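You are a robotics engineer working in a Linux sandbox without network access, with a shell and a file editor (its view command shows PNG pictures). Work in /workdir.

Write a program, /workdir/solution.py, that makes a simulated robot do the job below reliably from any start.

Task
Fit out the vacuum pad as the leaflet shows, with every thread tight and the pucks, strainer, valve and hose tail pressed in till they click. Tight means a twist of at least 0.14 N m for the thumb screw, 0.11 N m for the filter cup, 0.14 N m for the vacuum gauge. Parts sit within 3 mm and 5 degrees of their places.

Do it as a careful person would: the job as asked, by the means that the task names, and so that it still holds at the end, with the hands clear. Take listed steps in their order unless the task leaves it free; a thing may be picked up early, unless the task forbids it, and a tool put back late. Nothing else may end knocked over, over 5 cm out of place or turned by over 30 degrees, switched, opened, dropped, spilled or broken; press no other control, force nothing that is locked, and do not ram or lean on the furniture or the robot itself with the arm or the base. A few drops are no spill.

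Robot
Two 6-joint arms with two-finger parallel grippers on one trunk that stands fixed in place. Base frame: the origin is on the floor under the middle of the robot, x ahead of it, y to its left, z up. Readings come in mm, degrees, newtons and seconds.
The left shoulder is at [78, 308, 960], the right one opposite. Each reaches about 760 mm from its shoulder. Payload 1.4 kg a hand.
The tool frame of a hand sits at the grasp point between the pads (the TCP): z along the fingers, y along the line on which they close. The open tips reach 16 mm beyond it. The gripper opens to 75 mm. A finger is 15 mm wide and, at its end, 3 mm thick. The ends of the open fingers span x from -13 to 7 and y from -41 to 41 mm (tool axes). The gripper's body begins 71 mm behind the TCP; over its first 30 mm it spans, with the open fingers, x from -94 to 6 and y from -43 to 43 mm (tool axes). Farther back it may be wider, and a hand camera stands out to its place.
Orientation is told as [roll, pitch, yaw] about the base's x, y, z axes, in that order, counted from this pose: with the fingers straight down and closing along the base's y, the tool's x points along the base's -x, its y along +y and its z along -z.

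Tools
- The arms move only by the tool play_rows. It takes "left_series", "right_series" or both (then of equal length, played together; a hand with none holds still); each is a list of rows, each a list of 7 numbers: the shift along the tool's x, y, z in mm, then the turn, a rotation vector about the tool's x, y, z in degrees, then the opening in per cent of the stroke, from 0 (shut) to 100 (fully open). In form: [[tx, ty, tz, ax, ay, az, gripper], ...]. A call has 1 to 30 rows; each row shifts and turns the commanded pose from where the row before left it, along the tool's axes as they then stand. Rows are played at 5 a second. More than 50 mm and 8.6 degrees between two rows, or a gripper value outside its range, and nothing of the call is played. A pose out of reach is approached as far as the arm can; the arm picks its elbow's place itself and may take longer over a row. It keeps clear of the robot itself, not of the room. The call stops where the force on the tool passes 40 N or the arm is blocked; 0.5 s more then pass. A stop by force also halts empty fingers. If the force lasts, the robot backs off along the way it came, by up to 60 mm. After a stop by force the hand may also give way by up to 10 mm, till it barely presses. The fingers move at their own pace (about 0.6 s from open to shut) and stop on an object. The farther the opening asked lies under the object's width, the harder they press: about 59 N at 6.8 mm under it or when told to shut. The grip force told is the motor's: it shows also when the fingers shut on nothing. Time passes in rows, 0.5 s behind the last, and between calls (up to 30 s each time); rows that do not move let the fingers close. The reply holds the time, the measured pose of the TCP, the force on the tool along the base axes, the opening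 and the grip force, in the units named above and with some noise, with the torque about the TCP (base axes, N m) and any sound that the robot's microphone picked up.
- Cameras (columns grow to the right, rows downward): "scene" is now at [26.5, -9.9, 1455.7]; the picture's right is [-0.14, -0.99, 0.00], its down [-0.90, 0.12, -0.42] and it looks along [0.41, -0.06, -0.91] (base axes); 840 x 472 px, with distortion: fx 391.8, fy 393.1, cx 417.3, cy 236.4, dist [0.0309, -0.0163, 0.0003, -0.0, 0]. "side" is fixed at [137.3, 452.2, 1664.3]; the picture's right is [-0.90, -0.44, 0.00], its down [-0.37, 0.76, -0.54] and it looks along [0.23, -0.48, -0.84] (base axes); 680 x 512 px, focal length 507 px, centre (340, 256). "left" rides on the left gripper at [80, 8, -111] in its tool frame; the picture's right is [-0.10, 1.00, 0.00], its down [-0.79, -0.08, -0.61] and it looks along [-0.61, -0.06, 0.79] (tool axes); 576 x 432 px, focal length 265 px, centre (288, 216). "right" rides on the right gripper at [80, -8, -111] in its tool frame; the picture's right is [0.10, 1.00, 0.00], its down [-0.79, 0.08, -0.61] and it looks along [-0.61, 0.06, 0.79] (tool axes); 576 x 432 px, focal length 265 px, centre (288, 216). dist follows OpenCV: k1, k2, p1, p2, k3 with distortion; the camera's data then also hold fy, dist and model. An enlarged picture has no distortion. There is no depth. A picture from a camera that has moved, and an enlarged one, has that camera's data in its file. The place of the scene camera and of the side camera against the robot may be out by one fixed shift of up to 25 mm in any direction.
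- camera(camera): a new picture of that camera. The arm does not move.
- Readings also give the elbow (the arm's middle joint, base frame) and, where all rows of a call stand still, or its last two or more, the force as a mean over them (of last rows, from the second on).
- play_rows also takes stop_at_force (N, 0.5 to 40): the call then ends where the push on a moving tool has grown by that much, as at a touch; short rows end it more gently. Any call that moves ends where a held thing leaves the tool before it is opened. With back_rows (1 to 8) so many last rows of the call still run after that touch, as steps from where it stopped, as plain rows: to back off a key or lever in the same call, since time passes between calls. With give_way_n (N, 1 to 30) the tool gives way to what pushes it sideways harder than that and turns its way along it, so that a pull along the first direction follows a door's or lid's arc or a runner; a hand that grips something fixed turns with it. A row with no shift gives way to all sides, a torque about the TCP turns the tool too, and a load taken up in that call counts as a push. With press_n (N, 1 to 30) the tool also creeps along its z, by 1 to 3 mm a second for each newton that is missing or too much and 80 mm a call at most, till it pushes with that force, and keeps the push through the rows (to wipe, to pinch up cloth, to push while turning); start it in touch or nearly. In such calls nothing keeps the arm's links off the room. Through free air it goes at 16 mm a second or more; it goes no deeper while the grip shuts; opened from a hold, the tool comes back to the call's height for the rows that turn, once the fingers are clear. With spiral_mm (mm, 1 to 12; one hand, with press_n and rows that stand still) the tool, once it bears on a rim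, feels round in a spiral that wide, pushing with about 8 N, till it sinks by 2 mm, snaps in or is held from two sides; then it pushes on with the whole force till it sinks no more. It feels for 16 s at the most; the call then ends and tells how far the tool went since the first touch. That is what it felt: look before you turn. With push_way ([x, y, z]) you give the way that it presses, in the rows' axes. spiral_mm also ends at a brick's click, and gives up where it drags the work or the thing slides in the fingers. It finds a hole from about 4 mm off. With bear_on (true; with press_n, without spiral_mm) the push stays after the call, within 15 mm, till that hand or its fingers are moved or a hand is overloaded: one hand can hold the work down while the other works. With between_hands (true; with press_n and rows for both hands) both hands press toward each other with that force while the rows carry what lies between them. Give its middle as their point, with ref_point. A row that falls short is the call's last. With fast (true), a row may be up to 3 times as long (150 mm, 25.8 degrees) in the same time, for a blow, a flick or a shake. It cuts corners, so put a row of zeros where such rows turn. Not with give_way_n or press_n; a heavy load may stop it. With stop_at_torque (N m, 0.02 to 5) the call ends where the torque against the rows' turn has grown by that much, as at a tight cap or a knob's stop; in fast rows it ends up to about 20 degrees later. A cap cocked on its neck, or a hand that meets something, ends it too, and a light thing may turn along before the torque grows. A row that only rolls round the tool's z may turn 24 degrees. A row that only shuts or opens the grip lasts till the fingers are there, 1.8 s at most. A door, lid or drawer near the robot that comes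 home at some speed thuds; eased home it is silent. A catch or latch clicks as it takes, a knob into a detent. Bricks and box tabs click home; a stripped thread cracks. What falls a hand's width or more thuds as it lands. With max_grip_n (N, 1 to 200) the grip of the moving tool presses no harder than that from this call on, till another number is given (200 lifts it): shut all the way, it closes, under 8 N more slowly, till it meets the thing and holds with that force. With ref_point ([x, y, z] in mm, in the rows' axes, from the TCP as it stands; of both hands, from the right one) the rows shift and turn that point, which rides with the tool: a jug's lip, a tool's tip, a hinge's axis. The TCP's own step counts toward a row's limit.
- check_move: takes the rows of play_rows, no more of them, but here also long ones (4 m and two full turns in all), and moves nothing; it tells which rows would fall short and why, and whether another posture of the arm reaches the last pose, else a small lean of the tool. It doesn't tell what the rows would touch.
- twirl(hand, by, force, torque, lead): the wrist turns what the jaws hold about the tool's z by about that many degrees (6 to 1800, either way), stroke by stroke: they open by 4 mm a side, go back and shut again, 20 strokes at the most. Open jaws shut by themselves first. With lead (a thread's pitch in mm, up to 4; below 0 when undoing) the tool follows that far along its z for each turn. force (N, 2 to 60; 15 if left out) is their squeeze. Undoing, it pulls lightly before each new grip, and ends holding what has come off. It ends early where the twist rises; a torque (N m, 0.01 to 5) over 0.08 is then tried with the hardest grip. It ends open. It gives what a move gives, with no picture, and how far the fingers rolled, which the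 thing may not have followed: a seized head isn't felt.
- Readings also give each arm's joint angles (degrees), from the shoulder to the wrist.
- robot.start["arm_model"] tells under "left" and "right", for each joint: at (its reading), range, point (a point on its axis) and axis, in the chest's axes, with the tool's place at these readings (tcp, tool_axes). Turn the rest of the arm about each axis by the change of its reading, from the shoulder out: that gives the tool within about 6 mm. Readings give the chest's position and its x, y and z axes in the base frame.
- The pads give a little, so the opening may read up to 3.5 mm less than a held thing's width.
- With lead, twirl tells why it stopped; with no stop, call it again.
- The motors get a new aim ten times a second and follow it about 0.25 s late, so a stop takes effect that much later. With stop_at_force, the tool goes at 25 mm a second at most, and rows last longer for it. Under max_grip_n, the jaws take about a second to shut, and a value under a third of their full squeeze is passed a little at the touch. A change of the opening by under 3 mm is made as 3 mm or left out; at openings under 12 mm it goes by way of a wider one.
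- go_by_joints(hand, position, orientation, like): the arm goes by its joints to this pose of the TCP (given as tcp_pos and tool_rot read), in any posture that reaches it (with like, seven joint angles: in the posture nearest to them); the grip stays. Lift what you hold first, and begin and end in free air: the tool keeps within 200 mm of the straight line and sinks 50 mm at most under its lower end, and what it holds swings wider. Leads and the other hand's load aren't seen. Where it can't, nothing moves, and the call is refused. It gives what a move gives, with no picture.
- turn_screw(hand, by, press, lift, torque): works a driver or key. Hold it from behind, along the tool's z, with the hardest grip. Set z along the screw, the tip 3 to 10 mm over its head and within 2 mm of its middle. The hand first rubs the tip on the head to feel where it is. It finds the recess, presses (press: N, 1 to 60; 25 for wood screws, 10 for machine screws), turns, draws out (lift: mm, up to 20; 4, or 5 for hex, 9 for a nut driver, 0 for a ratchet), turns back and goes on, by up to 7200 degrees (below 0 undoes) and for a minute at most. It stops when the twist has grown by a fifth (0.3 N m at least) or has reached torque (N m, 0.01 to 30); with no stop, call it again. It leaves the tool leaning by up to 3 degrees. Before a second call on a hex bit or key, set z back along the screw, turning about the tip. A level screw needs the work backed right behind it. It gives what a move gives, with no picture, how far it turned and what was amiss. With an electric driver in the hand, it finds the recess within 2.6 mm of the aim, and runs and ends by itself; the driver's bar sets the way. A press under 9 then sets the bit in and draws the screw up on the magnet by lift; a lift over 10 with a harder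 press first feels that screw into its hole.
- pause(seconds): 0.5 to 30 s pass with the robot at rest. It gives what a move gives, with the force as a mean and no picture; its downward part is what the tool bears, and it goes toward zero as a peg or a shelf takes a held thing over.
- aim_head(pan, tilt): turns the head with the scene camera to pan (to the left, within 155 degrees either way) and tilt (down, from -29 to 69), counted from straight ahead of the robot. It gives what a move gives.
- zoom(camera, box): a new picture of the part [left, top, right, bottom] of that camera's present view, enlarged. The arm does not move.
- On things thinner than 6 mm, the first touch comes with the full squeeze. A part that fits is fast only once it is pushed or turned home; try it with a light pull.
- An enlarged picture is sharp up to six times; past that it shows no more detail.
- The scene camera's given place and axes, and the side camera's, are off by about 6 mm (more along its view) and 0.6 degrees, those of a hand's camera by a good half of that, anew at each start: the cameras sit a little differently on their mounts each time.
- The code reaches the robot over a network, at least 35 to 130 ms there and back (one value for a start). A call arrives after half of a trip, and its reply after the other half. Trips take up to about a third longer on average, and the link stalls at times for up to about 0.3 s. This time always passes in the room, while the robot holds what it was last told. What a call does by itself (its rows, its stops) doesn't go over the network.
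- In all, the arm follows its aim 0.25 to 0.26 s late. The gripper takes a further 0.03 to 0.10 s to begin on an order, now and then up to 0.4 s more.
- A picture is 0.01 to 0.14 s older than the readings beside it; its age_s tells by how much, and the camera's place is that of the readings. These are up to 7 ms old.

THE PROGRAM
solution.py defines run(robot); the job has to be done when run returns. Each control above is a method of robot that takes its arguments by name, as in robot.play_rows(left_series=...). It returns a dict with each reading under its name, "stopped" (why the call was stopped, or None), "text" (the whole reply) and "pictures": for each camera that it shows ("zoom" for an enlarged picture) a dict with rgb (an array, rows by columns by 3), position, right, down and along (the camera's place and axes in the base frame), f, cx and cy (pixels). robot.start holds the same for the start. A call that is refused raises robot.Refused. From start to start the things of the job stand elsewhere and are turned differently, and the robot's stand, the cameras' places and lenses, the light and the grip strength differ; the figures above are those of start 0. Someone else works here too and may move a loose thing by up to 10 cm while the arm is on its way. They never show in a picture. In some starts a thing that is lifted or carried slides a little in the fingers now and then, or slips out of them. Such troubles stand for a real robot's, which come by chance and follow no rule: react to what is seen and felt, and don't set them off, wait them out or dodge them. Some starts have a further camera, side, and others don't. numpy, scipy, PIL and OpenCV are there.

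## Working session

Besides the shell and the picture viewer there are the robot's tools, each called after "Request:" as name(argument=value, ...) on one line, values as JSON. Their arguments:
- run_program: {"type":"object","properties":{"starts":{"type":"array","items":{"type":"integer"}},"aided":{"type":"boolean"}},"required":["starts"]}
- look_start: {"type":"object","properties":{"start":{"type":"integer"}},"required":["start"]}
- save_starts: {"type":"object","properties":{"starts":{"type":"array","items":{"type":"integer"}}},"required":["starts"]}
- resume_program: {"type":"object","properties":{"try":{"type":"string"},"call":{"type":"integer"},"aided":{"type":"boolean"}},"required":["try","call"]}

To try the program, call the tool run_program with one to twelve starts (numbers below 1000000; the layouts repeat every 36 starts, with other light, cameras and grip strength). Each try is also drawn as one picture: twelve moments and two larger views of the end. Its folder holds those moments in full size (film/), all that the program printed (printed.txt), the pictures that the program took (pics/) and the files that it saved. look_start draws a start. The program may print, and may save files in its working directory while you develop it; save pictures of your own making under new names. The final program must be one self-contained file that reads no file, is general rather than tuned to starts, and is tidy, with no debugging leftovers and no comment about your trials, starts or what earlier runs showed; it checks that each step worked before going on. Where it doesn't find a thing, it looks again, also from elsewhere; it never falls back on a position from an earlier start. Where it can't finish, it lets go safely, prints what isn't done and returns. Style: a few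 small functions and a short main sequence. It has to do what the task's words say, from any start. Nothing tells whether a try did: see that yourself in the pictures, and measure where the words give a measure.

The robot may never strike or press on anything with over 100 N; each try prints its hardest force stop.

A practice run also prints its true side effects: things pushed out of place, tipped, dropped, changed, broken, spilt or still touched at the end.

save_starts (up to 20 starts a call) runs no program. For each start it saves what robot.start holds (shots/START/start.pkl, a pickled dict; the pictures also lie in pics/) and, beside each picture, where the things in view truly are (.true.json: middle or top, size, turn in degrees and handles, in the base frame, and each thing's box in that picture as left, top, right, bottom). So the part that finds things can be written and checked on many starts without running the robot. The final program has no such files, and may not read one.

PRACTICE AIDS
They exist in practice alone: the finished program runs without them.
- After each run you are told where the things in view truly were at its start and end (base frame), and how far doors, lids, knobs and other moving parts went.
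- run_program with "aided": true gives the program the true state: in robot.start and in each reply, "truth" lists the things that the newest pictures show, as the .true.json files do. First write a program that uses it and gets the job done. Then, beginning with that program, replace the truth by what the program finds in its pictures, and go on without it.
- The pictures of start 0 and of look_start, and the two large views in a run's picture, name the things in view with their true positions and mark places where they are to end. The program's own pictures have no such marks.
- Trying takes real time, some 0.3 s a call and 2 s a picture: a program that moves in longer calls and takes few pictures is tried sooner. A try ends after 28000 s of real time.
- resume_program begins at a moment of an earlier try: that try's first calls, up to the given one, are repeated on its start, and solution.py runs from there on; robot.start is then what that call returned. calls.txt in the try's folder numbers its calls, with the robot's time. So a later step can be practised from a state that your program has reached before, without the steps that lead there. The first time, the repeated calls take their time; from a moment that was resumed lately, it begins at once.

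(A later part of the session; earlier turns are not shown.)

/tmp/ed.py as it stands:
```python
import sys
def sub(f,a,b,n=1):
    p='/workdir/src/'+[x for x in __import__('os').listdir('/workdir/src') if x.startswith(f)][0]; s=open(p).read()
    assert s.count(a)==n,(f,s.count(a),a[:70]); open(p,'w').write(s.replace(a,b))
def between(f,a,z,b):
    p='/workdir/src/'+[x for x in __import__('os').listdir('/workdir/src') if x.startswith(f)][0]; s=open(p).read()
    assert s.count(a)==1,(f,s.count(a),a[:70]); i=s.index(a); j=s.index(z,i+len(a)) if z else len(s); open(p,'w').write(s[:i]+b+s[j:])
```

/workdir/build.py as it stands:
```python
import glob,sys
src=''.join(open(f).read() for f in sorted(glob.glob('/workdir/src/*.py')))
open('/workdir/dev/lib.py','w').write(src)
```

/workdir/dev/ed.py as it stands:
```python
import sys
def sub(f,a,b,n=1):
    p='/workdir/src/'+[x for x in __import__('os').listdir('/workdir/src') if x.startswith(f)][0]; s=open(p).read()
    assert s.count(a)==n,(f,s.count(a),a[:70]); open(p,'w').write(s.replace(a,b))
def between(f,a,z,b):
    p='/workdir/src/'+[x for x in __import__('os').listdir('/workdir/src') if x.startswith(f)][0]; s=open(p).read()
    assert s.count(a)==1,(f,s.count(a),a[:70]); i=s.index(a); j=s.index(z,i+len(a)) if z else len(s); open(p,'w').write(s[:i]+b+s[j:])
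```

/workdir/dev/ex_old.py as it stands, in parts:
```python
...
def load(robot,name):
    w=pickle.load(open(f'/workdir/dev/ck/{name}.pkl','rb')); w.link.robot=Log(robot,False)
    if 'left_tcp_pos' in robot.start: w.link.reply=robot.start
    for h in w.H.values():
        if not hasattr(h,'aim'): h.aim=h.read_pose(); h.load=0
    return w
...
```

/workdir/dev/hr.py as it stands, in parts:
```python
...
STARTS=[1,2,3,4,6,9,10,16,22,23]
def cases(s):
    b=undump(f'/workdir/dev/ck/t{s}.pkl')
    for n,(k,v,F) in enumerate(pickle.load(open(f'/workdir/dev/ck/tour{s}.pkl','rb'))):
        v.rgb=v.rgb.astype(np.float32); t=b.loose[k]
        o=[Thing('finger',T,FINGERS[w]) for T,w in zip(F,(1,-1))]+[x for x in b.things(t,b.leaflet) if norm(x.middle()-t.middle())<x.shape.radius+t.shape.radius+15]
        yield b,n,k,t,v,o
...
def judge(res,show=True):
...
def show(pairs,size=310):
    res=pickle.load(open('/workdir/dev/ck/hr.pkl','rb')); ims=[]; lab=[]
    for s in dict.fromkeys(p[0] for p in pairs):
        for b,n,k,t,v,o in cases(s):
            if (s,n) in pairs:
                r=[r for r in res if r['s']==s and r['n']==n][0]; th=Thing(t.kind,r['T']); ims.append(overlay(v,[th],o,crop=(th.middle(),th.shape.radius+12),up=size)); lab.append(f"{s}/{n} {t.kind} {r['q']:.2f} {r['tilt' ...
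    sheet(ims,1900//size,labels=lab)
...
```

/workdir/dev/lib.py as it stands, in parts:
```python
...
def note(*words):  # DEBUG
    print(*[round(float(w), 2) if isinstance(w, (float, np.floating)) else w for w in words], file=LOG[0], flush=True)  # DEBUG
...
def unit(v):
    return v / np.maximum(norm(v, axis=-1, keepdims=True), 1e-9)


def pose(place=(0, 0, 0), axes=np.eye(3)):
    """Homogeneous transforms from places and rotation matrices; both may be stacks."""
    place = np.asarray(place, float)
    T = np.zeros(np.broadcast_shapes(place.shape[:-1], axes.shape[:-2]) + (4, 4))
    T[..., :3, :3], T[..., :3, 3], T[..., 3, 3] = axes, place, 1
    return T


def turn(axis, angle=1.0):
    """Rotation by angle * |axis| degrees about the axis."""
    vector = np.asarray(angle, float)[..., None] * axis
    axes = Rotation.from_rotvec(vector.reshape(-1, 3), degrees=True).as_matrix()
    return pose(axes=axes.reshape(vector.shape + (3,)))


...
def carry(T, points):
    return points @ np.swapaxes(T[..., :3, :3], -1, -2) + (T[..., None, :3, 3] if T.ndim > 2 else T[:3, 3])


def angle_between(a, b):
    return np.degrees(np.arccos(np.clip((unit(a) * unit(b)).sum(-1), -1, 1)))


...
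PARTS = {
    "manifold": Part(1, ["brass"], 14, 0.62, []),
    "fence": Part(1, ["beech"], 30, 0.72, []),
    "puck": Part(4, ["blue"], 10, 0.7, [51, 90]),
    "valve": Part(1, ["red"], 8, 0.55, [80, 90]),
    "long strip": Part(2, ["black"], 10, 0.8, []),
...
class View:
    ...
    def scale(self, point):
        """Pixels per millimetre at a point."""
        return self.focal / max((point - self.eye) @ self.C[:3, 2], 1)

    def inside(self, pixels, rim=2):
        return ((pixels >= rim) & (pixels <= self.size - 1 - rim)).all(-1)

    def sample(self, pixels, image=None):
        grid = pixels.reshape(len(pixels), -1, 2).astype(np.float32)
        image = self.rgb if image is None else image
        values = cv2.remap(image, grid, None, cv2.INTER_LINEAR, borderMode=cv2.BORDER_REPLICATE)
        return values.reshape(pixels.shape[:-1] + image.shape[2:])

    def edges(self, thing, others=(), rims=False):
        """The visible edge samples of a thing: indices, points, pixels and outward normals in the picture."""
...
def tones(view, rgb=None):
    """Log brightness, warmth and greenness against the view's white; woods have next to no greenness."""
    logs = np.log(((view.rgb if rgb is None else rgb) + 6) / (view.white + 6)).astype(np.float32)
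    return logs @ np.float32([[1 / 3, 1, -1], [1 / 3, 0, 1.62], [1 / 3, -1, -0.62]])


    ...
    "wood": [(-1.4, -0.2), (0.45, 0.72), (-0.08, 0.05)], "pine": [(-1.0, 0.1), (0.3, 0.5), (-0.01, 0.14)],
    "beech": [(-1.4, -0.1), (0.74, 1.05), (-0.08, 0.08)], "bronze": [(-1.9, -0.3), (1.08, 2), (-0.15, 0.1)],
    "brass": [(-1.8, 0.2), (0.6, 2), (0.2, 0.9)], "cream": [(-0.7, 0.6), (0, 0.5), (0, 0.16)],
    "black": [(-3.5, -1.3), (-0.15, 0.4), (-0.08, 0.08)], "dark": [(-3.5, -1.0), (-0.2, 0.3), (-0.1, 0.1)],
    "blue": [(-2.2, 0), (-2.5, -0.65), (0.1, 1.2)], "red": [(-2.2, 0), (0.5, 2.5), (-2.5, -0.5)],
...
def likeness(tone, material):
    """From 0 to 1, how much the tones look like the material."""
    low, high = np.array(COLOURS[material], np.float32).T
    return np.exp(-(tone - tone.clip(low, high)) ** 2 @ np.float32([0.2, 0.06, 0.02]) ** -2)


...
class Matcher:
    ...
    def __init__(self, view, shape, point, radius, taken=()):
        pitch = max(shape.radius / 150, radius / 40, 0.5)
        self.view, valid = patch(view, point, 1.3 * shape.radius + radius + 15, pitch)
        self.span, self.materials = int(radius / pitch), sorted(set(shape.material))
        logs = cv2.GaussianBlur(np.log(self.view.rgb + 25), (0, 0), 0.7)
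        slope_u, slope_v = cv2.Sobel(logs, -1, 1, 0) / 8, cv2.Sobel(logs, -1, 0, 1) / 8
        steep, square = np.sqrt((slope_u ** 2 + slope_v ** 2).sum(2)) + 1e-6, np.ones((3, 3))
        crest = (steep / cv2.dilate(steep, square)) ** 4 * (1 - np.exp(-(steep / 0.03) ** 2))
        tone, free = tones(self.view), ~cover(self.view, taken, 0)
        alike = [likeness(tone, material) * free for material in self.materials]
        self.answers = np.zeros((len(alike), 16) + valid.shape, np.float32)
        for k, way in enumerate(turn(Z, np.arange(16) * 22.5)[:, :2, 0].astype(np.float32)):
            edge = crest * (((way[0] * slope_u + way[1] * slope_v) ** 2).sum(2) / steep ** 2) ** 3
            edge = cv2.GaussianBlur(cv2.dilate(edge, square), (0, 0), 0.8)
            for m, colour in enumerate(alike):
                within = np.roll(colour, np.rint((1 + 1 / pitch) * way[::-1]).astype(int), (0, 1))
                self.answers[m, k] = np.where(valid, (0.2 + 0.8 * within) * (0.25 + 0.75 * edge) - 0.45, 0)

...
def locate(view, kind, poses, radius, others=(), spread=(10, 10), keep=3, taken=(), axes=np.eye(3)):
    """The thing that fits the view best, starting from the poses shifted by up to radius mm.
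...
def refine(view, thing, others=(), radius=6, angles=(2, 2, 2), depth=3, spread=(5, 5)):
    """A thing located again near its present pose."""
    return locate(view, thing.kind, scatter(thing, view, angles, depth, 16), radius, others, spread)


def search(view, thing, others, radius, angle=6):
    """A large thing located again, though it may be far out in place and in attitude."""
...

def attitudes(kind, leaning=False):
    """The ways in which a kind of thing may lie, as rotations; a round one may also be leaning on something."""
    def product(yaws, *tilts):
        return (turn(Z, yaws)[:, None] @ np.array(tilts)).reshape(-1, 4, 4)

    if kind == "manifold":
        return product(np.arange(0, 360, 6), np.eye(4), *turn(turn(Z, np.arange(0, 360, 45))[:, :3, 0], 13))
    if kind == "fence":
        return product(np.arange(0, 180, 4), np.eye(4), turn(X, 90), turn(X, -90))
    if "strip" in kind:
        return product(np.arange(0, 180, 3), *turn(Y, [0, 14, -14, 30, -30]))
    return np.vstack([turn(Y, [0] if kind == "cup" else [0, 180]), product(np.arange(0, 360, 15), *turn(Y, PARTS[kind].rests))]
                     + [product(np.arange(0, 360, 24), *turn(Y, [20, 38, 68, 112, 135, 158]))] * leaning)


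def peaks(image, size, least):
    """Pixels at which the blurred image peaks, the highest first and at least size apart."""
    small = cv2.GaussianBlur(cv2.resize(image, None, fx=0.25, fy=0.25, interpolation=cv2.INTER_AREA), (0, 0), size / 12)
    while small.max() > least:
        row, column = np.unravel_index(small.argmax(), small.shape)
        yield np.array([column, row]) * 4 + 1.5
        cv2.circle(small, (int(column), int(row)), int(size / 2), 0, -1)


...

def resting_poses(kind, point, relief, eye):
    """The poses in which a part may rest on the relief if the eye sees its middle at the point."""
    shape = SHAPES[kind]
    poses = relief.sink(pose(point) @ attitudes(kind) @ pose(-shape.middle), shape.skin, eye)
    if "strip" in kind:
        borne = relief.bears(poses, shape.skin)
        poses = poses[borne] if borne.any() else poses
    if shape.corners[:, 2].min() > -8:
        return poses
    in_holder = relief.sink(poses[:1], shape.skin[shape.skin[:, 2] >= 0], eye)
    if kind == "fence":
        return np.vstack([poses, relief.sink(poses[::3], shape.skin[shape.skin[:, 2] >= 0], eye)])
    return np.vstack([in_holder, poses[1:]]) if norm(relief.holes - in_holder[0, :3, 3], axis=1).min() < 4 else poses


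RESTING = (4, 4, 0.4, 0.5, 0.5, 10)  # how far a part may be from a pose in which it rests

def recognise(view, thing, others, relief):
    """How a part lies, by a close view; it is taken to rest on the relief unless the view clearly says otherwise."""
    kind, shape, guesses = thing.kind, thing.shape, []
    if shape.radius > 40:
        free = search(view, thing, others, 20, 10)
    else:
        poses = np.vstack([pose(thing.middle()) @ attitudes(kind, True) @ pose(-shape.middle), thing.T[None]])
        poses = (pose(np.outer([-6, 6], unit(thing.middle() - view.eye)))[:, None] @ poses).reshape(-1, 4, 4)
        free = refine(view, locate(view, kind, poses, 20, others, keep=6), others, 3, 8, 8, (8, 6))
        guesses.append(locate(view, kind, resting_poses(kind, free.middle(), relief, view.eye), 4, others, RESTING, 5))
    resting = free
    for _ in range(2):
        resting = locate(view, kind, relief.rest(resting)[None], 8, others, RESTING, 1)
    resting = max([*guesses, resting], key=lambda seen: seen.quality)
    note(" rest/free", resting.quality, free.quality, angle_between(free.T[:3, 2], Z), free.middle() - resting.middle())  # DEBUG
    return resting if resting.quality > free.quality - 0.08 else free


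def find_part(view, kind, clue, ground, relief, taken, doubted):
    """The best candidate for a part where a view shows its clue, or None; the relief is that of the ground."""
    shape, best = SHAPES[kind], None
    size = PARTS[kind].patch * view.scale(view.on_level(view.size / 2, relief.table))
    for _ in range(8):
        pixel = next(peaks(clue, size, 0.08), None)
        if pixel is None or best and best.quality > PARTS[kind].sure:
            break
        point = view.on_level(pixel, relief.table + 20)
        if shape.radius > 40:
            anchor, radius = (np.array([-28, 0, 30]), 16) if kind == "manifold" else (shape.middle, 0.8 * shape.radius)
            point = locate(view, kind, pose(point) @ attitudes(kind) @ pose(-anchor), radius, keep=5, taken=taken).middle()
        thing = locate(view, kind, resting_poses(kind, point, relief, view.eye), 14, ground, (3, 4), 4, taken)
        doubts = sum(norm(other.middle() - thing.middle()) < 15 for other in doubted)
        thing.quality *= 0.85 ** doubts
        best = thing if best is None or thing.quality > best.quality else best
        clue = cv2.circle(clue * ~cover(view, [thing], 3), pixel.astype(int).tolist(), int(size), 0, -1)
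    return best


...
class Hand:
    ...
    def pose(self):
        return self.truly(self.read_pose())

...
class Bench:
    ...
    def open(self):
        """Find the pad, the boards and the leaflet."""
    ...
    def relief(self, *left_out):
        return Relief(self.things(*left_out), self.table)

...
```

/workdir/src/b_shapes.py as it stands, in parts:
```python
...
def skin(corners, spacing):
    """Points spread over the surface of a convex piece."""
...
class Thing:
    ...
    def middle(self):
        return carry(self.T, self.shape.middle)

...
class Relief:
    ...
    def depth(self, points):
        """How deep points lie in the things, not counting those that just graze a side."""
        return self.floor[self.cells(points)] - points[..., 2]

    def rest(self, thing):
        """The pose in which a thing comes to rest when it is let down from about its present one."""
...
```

View /workdir/pics/m.png

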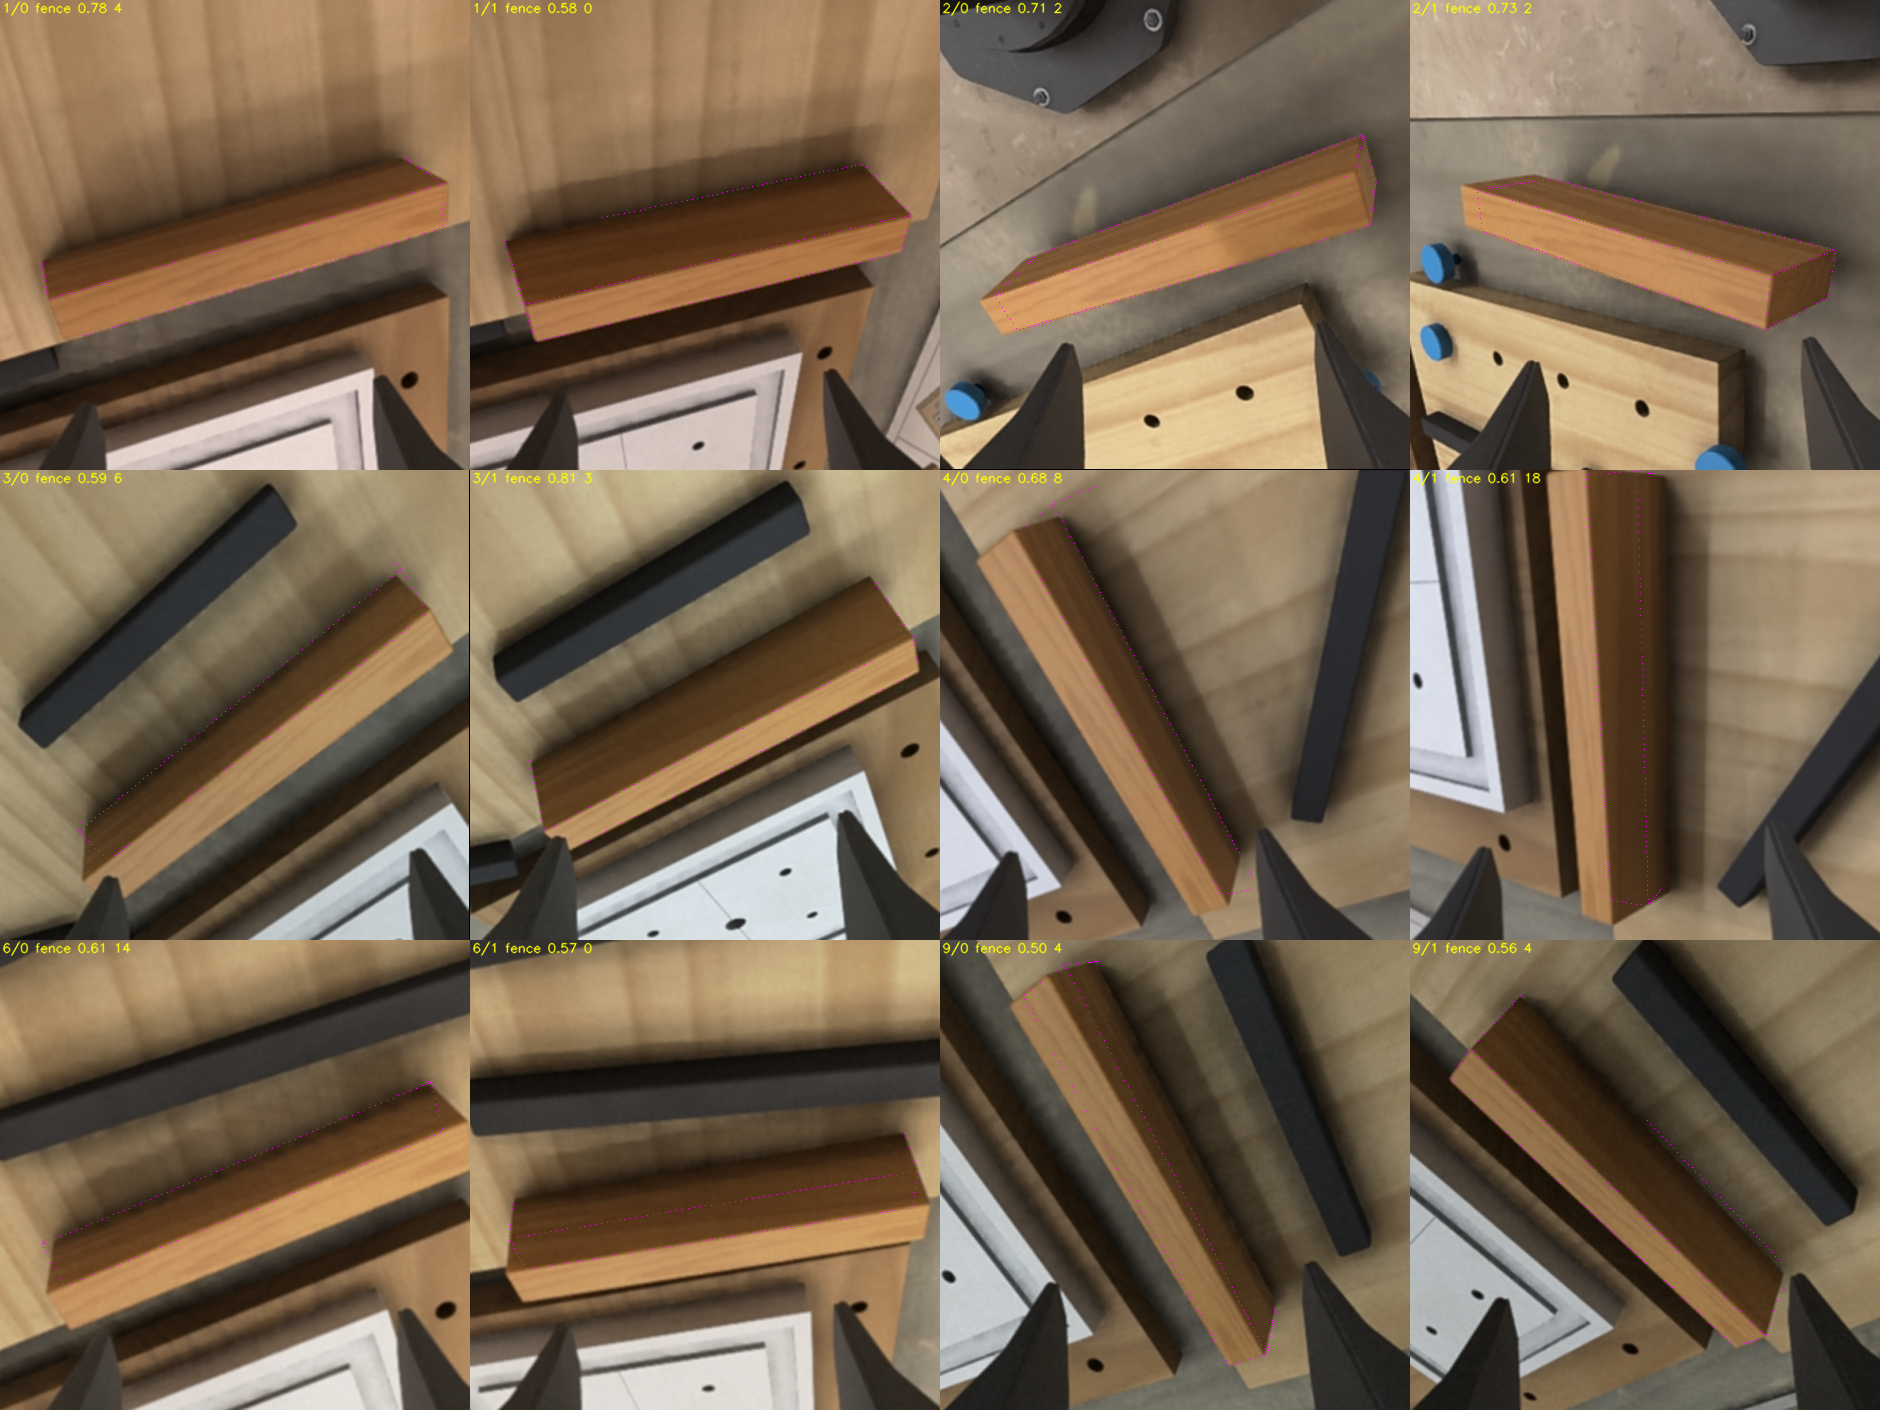

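```bash
cd /workdir/dev && cat w4.py | head -40; cat > q2.py <<'E'
import hr,pickle
from hr import *
res=pickle.load(open('ck/hr.pkl','rb')); judge(res,False)
S=collections.defaultdict(list)
for s in STARTS:
    for b,n,k,t,v,o in cases(s):
        r=[r for r in res if r['s']==s and r['n']==n][0]
        if not (r['ok'] or t.kind=='fence'): continue
        th=Thing(t.kind,r['T']); idx,pts,px,nr,w=v.edges(th,o,True)
        q=px-nr*1.5*v.scale(th.middle()); ok=v.inside(q)
        if not ok.any(): continue
        tn=tones(v,v.sample(q[ok]))
        for m in set(th.shape.material[idx][ok]): S[t.kind,m].append(tn[th.shape.material[idx][ok]==m])
for (k,m),l in sorted(S.items(),key=lambda x:x[0][1]):
    a=np.vstack(l); print(m[:6],k[:8],len(l),'like %.2f'%likeness(a,m).mean(),*[np.percentile(a[:,i],[3,15,50,85,97]).round(2).tolist() for i in range(3)])
E
OMP_NUM_THREADS=1 python3 q2.py
```

```text
from ex import *
import re
def truths(s):
    L=open('dev/truth.txt').read().split(f'== {s} ')[1].split('\n== ')[0].split('\n')[1:]; out=[]
    for l in L:
        m=re.match(r'\s+(.*?) (\[.*?\]) (\S+) (\S+)',l)
        if m: out.append((m[1],np.array(eval(m[2])),float(m[3]),float(m[4])))
    return out
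def placed(b,s):
    tr=truths(s); f=lambda n:[t for t in tr if t[0]==n][0]; p=f('vacuum pad'); d=b.boards[0].T[:3,3]-b.boards[1].T[:3,3]; R=turn(Z,np.degrees(np.arctan2(-d[0],d[1])))
    return [(n,b.pad.middle()+carry(R,q-p[1]),a,t) for n,q,a,t in tr]
if __name__=='__main__':
  ims=[]
  for s,name in ((0,'filter cup'),(9,'filter cup'),(2,'filter cup'),(0,'filter cartridge'),(10,'filter cartridge'),(14,'filter cartridge')):
    b=undump(f'dev/ck/b{s}.pkl'); p=[q for n,q,_,_ in placed(b,s) if n==name][0]; v,_=patch(b.view,p,42,.28); t=tones(v)
    g=lambda x,lo,hi: cv2.applyColorMap(np.clip((x-lo)/(hi-lo)*255,0,255).astype(np.uint8),cv2.COLORMAP_TURBO)[...,::-1]
    ims.append(np.vstack([np.clip(v.rgb,0,255).astype(np.uint8),g(t[...,1],-.2,.6),g(t[...,2],-.05,.25)]))
  sheet(ims,6)
bad 61 of 360 time 1.0
manifol 19 [0.63, 0.69, 0.77]; fence 7 [0.53, 0.56, 0.62]; puck 68 [0.72, 0.77, 0.81]; valve 20 [0.77, 0.77, 0.8]; long st 30 [0.61, 0.79, 0.83]; short s 29 [0.64, 0.76, 0.8]; gauge 20 [0.44, 0.51, 0.58]; screw 37 [0.47, 0.66, 0.72]; straine 20 [0.76, 0.82, 0.84]; hose ta 18 [0.63, 0.65, 0.69]; cartrid 17 [0.72, 0.8, 0.81]; cup 18 [0.66, 0.71, 0.74]; 
beech fence 20 like 0.74 [-1.75, -1.47, -1.04, -0.39, -0.33] [0.49, 0.69, 0.81, 1.01, 1.07] [-0.08, -0.05, -0.03, -0.0, 0.02]
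black long str 30 like 0.93 [-2.43, -1.89, -1.44, -1.26, -1.09] [-0.03, 0.02, 0.08, 0.26, 0.39] [-0.07, -0.05, -0.03, -0.0, 0.02]
black short st 29 like 0.93 [-2.43, -2.03, -1.45, -1.24, -1.13] [-0.04, -0.0, 0.06, 0.25, 0.37] [-0.07, -0.05, -0.02, -0.0, 0.02]
black gauge 20 like 0.41 [-1.81, -1.59, -0.89, 0.07, 0.19] [-0.04, 0.0, 0.07, 0.24, 0.44] [-0.05, -0.02, 0.0, 0.02, 0.03]
black screw 37 like 0.87 [-2.05, -1.81, -1.52, -1.26, -1.0] [-0.03, 0.01, 0.12, 0.38, 0.48] [-0.06, -0.04, -0.01, 0.02, 0.05]
blue puck 68 like 0.95 [-1.64, -1.42, -0.91, -0.54, -0.39] [-1.19, -1.06, -0.91, -0.74, -0.52] [0.21, 0.3, 0.38, 0.49, 0.6]
brass manifold 19 like 0.89 [-1.42, -1.03, -0.62, -0.37, -0.21] [0.64, 0.88, 1.05, 1.23, 2.15] [0.16, 0.21, 0.26, 0.33, 0.64]
brass valve 20 like 0.69 [-1.28, -1.17, -0.95, -0.71, -0.52] [1.01, 1.1, 1.31, 1.51, 1.59] [-0.66, 0.12, 0.22, 0.31, 0.35]
brass gauge 6 like 0.12 [-2.09, -2.03, -1.89, -1.52, -1.41] [0.1, 0.13, 0.42, 0.98, 1.35] [-0.07, -0.02, 0.02, 0.14, 0.32]
brass hose tai 18 like 0.90 [-1.65, -1.32, -1.02, -0.69, -0.32] [0.68, 1.08, 1.3, 1.55, 1.78] [0.11, 0.22, 0.28, 0.34, 0.41]
bronze strainer 20 like 0.99 [-1.84, -1.38, -1.03, -0.78, -0.67] [1.12, 1.17, 1.26, 1.53, 1.67] [-0.09, -0.06, -0.03, -0.01, 0.04]
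clear cup 18 like 0.99 [-1.21, -0.85, -0.5, -0.28, -0.13] [0.02, 0.13, 0.31, 0.42, 0.47] [0.02, 0.04, 0.07, 0.12, 0.15]
cream cartridg 17 like 0.97 [-0.82, -0.58, -0.19, 0.07, 0.2] [0.0, 0.15, 0.23, 0.34, 0.41] [0.03, 0.04, 0.06, 0.07, 0.08]
metal manifold 19 like 0.85 [-0.77, -0.47, -0.2, 0.03, 0.11] [-0.03, -0.01, 0.03, 0.12, 0.36] [-0.02, -0.01, 0.0, 0.01, 0.03]
paper gauge 20 like 0.99 [-0.29, -0.09, 0.04, 0.15, 0.22] [-0.06, -0.01, 0.01, 0.05, 0.08] [-0.01, 0.0, 0.01, 0.01, 0.02]
red valve 20 like 1.00 [-1.47, -1.21, -0.97, -0.79, -0.65] [0.98, 1.21, 1.34, 1.46, 1.57] [-1.26, -1.18, -1.09, -0.88, -0.7]
steel screw 16 like 0.80 [-1.35, -1.15, -0.72, -0.38, -0.01] [-0.01, 0.02, 0.09, 0.14, 0.19] [-0.04, -0.03, -0.01, 0.01, 0.02]
```

```bash
cd /workdir/dev && cp -r ../src src_ctx6 && cat > p1.py <<'E'
from ed import *
sub('c_','"beech": [(-1.4, -0.1), (0.74, 1.05), (-0.08, 0.08)]','"beech": [(-1.8, -0.1), (0.72, 1.08), (-0.08, 0.05)]')
sub('c_','"black": [(-3.5, -1.3), (-0.15, 0.4), (-0.08, 0.08)]','"black": [(-3.5, -1.25), (-0.15, 0.42), (-0.08, 0.08)]')
sub('c_','"brass": [(-1.8, 0.2), (0.6, 2), (0.2, 0.9)]','"brass": [(-1.8, 0.2), (0.6, 2.2), (0.18, 0.9)]')
sub('c_','''        self.span, self.materials = int(radius / pitch), sorted(set(shape.material))
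''','''        self.span, self.materials = int(radius / pitch), sorted(set(shape.material))
        inset = max(2, 0.5 + np.clip(3 / view.scale(point), 0, 1.2) / pitch)
''')
sub('c_','np.rint((1 + 1 / pitch) * way[::-1])','np.rint(inset * way[::-1])')
between('d_','def attitudes(','def peaks(','''def attitudes(kind, heading=None, leaning=False):
    """The ways in which a kind of thing may lie, as rotations.

    A long one may be known to point along a heading, and a round one may be leaning on something."""
    def product(yaws, *tilts):
        yaws = yaws if heading is None else heading + np.arange(-4, 5, 2)
        return (turn(Z, yaws)[:, None] @ np.array(tilts)).reshape(-1, 4, 4)

    if kind == "manifold":
        return product(np.arange(0, 360, 6), np.eye(4), *turn(turn(Z, np.arange(0, 360, 45))[:, :3, 0], 13))
    if kind == "fence":
        return product(np.arange(0, 180, 4), np.eye(4), turn(X, 90), turn(X, -90))
    if "strip" in kind:
        return product(np.arange(0, 180, 3), *turn(Y, [0, 14, -14, 30, -30]))
    return np.vstack([turn(Y, [0] if kind == "cup" else [0, 180]), product(np.arange(0, 360, 15), *turn(Y, PARTS[kind].rests))]
                     + [product(np.arange(0, 360, 24), *turn(Y, [20, 38, 68, 112, 135, 158]))] * leaning)


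''')
sub('d_','''def resting_poses(kind, point, relief, eye):''','''def resting_poses(kind, point, relief, eye, heading=None):''')
sub('d_','pose(point) @ attitudes(kind) @ pose(-shape.middle), shape.skin, eye)','pose(point) @ attitudes(kind, heading) @ pose(-shape.middle), shape.skin, eye)')
between('d_','def recognise(','def find_part(','''def recognise(view, thing, others, relief):
    """How a part lies, by a close view; it is taken to rest on the relief unless the view clearly says otherwise."""
    kind, shape, heading = thing.kind, thing.shape, None
    if shape.radius > 40:
        free = search(view, thing, others, 20, 10)
        heading = np.degrees(np.arctan2(free.T[1, 0], free.T[0, 0]))
    else:
        poses = np.vstack([pose(thing.middle()) @ attitudes(kind, leaning=True) @ pose(-shape.middle), thing.T[None]])
        poses = (pose(np.outer([-6, 6], unit(thing.middle() - view.eye)))[:, None] @ poses).reshape(-1, 4, 4)
        free = refine(view, locate(view, kind, poses, 20, others, keep=6), others, 3, 8, 8, (8, 6))
    plain = locate(view, kind, resting_poses(kind, free.middle(), relief, view.eye, heading), shape.radius / 5, others, RESTING, 5)
    guesses = [plain] * (heading is None or plain.T[2, 2] > 0.999)
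    for resting in [free] + [plain, thing] * (heading is not None):
        for _ in range(2):
            resting = locate(view, kind, relief.rest(resting)[None], 12, others, RESTING, 1)
        guesses.append(resting)
    resting = max(guesses, key=lambda seen: seen.quality - 0.02 * (seen is not plain))
    note(" rest/free", resting.quality, free.quality, angle_between(free.T[:3, 2], Z), free.middle() - resting.middle())  # DEBUG
    buried = relief.depth(carry(free.T, shape.skin[shape.skin[:, 2] > -7])).max()
    return resting if resting.quality > free.quality - 0.08 - max(buried - 2, 0) / 40 else free


''')
E
python3 p1.py && cd .. && python3 build.py && time OMP_NUM_THREADS=1 python3 dev/hr.py
```

```text
multiprocessing.pool.RemoteTraceback: 
"""
Traceback (most recent call last):
  File "/workdir/dev/hr.py", line 17, in one
    t0=time.process_time(); r=recognise(v,t,o,b.relief(t)); tr=[x for x in placed(b,s) if x[0]==NAMES.get(t.kind)]
                              ~~~~~~~~~^^^^^^^^^^^^^^^^^^^
  File "/workdir/dev/lib.py", line 734, in recognise
    guesses = [plain] * (heading is None or plain.T[2, 2] > 0.999)
              ~~~~~~~~^~~~~~~~~~~~~~~~~~~~~~~~~~~~~~~~~~~~~~~~~~~~
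TypeError: can't multiply sequence by non-int of type 'numpy.bool'
"""

The above exception was the direct cause of the following exception:

Traceback (most recent call last):
  File "/workdir/dev/hr.py", line 48, in <module>
    with mp.Pool(2) as p: res=sum(p.map(one,STARTS,1),[])
                                  ~~~~~^^^^^^^^^^^^^^
TypeError: can't multiply sequence by non-int of type 'numpy.bool'

real	0m9.443s
user	0m16.622s
sys	0m0.644s
```

```bash
cd /workdir/dev && cat > p1.py <<'E'
from ed import *
sub('d_','guesses = [plain] * (heading is None or plain.T[2, 2] > 0.999)','guesses = [plain] if heading is None or plain.T[2, 2] > 0.999 else []')
E
python3 p1.py && cd .. && python3 build.py && time OMP_NUM_THREADS=1 python3 dev/hr.py
```

```text
1 11 long strip q0.86 sl41 tilt7(0,h1) [-0.8  0.3 -2.1]  0.69 0.86 7.47 
1 34 cup q0.46 sl32 tilt90(0,h0) [13.6 21.8 -2.5]  0.46 0.51 88.2 
1 35 cup q0.43 sl44 tilt90(0,h0) [11.   9.  -2.5]  0.43 0.5 39.47 
2 0 fence q0.76 sl28 tilt0(0,h1) [  2.6  -2.3 -12.5]  0.76 0.78 1.57 
2 1 fence q0.74 sl43 tilt0(0,h1) [  4.5  -5.6 -12.5]  0.74 0.81 1.07 
2 6 puck q0.84 sl27 tilt6(0,h0) [ 1.6 -0.3  0.2]  0.84 0.85 6.14 
2 12 long strip q0.76 sl27 tilt0(34,h1) [ -0.3   9.2 -11. ]  0.76 0.76 10.56
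2 13 long strip q0.73 sl44 tilt19(34,h1) [ 1.3  2.  -1.6]  0.73 0.73 12.83
3 0 fence q0.44 sl25 tilt28(0,h0) [-4.4  9.   8.9]  0.44 0.79 8.54 
3 6 puck q0.84 sl27 tilt13(0,h0) [0.3 1.6 0.3]  0.84 0.85 13.1 
4 0 fence q0.56 sl26 tilt0(0,h0) [-0.7 -0.5 -0.5]  0.56 0.82 3.72 
4 1 fence q0.49 sl41 tilt0(0,h0) [-1.1  1.2 -0.6]  0.49 0.62 18.17
4 4 puck q0.86 sl24 tilt6(0,h0) [0.4 2.7 0.2]  0.86 0.87 6.71 
4 11 long strip q0.84 sl43 tilt11(0,h1) [1.7 7.7 6.5]  0.59 0.84 11.04
4 13 long strip q0.85 sl41 tilt10(0,h0) [0.4 5.4 4.2]  0.65 0.85 10.72
4 17 short strip q0.87 sl41 tilt7(0,h0) [0.4 1.4 0.1]  0.72 0.87 7.61 
6 2 puck q0.66 sl27 tilt0(0,h0) [-6.7  1.1  0. ]  0.66 0.71 26.4 
6 3 puck q0.66 sl40 tilt3(0,h0) [-7.1  1.8  0.2]  0.66 0.66 4.0 [
6 4 puck q0.74 sl24 tilt6(0,h0) [-5.1  4.1  2.2]  0.59 0.74 6.87 
6 6 puck q0.87 sl26 tilt11(0,h0) [-4.3 -1.  -1. ]  0.72 0.87 11.07
6 11 long strip q0.65 sl41 tilt7(0,h1) [-2.3  2.9 -0.1]  0.51 0.65 7.48 
6 13 long strip q0.54 sl39 tilt0(0,h0) [-0.3  2.2  0. ]  0.54 0.57 8.22 
9 0 fence q0.52 sl26 tilt0(0,h0) [ 0.5 -2.6 -0.5]  0.52 0.78 1.22 
9 2 puck q0.73 sl24 tilt0(4,h0) [-0.7 -6.7 -9. ]  0.73 0.81 2.41 
9 11 long strip q0.78 sl39 tilt6(0,h1) [ 1.3 -0.8 -0.3]  0.67 0.78 6.53 
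9 13 long strip q0.84 sl41 tilt8(0,h1) [0.8 1.7 1.7]  0.68 0.84 8.85 
9 17 short strip q0.87 sl41 tilt6(0,h1) [0.8 0.6 0.8]  0.76 0.87 6.84 
9 33 cartridge q0.60 sl48 tilt90(0,h1) [ 13.6 -23.5  -3.5]  0.6 0.66 85.74 
10 1 fence q0.59 sl43 tilt11(0,h1) [-3.5  2.8 13.3]  0.45 0.59 11.91
10 6 puck q0.80 sl26 tilt6(0,h0) [1.4 2.  0.2]  0.8 0.81 6.28 [
10 24 screw q0.42 sl24 tilt0(0,h0) [-2.9 -2.2  1.5]  0.42 0.5 5.6 [-
10 30 hose tail q0.67 sl25 tilt98(None,h1) [-1.1  0.7  0.3]  0.67 0.67 98.72
10 31 hose tail q0.66 sl39 tilt90(None,h1) [ 1.1 -0.7 -0.3]  0.66 0.47 35.35
16 4 puck q0.84 sl26 tilt9(0,h0) [-0.8 -2.  -2. ]  0.72 0.84 9.57 
16 6 puck q0.81 sl26 tilt8(0,h0) [-2.2  1.4  0.3]  0.81 0.82 8.8 [
16 11 long strip q0.78 sl42 tilt9(0,h1) [0.4 2.2 1.2]  0.65 0.78 9.02 
16 13 long strip q0.87 sl42 tilt6(0,h1) [ 0.2 -0.  -2.9]  0.66 0.87 6.14 
22 2 puck q0.84 sl25 tilt6(0,h0) [5.1 5.5 0.2]  0.84 0.85 6.69 
22 3 puck q0.86 sl44 tilt8(0,h0) [5.8 5.4 0.2]  0.86 0.88 8.14 
22 5 puck q0.79 sl40 tilt0(0,h0) [5.8 3.6 0. ]  0.79 0.81 8.88 
22 14 short strip q0.85 sl24 tilt14(16,h15) [ 7.   3.3 -2.5]  0.85 0.88 14.39
22 15 short strip q0.80 sl42 tilt13(16,h15) [ 7.3  5.1 -3. ]  0.8 0.86 13.68 
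22 19 manifold q0.74 sl41 tilt0(0,h0) [-6.8 -4.   0. ]  0.74 0.76 0.7 [
22 24 screw q0.65 sl25 tilt78(78,h76) [-8.5  1.  -0.2]  0.65 0.67 78.91
22 25 screw q0.73 sl42 tilt78(78,h76) [-8.   1.8 -0.2]  0.73 0.73 75.87
22 26 screw q0.71 sl25 tilt3(0,h0) [-6.3  3.4 -1.2]  0.63 0.71 3.29 
23 2 puck q0.80 sl25 tilt22(0,h0) [-5.7 -1.1 -4.6]  0.68 0.8 22.2 [
23 32 cartridge q0.36 sl28 tilt89(0,h0) [ 5.9 15.4 -3.5]  0.36 0.42 67.96
23 33 cartridge q0.49 sl48 tilt36(0,h0) [30.4  5.1  2.1]  0.49 0.56 36.86
bad 49 of 360 time 1.5
manifol 19 [0.63, 0.7, 0.77]; fence 16 [0.49, 0.58, 0.65]; puck 65 [0.66, 0.75, 0.79]; valve 20 [0.75, 0.76, 0.78]; long st 30 [0.54, 0.81, 0.84]; short s 36 [0.68, 0.75, 0.8]; gauge 20 [0.46, 0.52, 0.61]; screw 37 [0.42, 0.68, 0.72]; straine 20 [0.74, 0.8, 0.84]; hose ta 18 [0.61, 0.62, 0.67]; cartrid 17 [0.7, 0.79, 0.81]; cup 18 [0.66, 0.71, 0.74]; 
real	4m45.677s
user	9m9.660s
sys	0m4.622s
```

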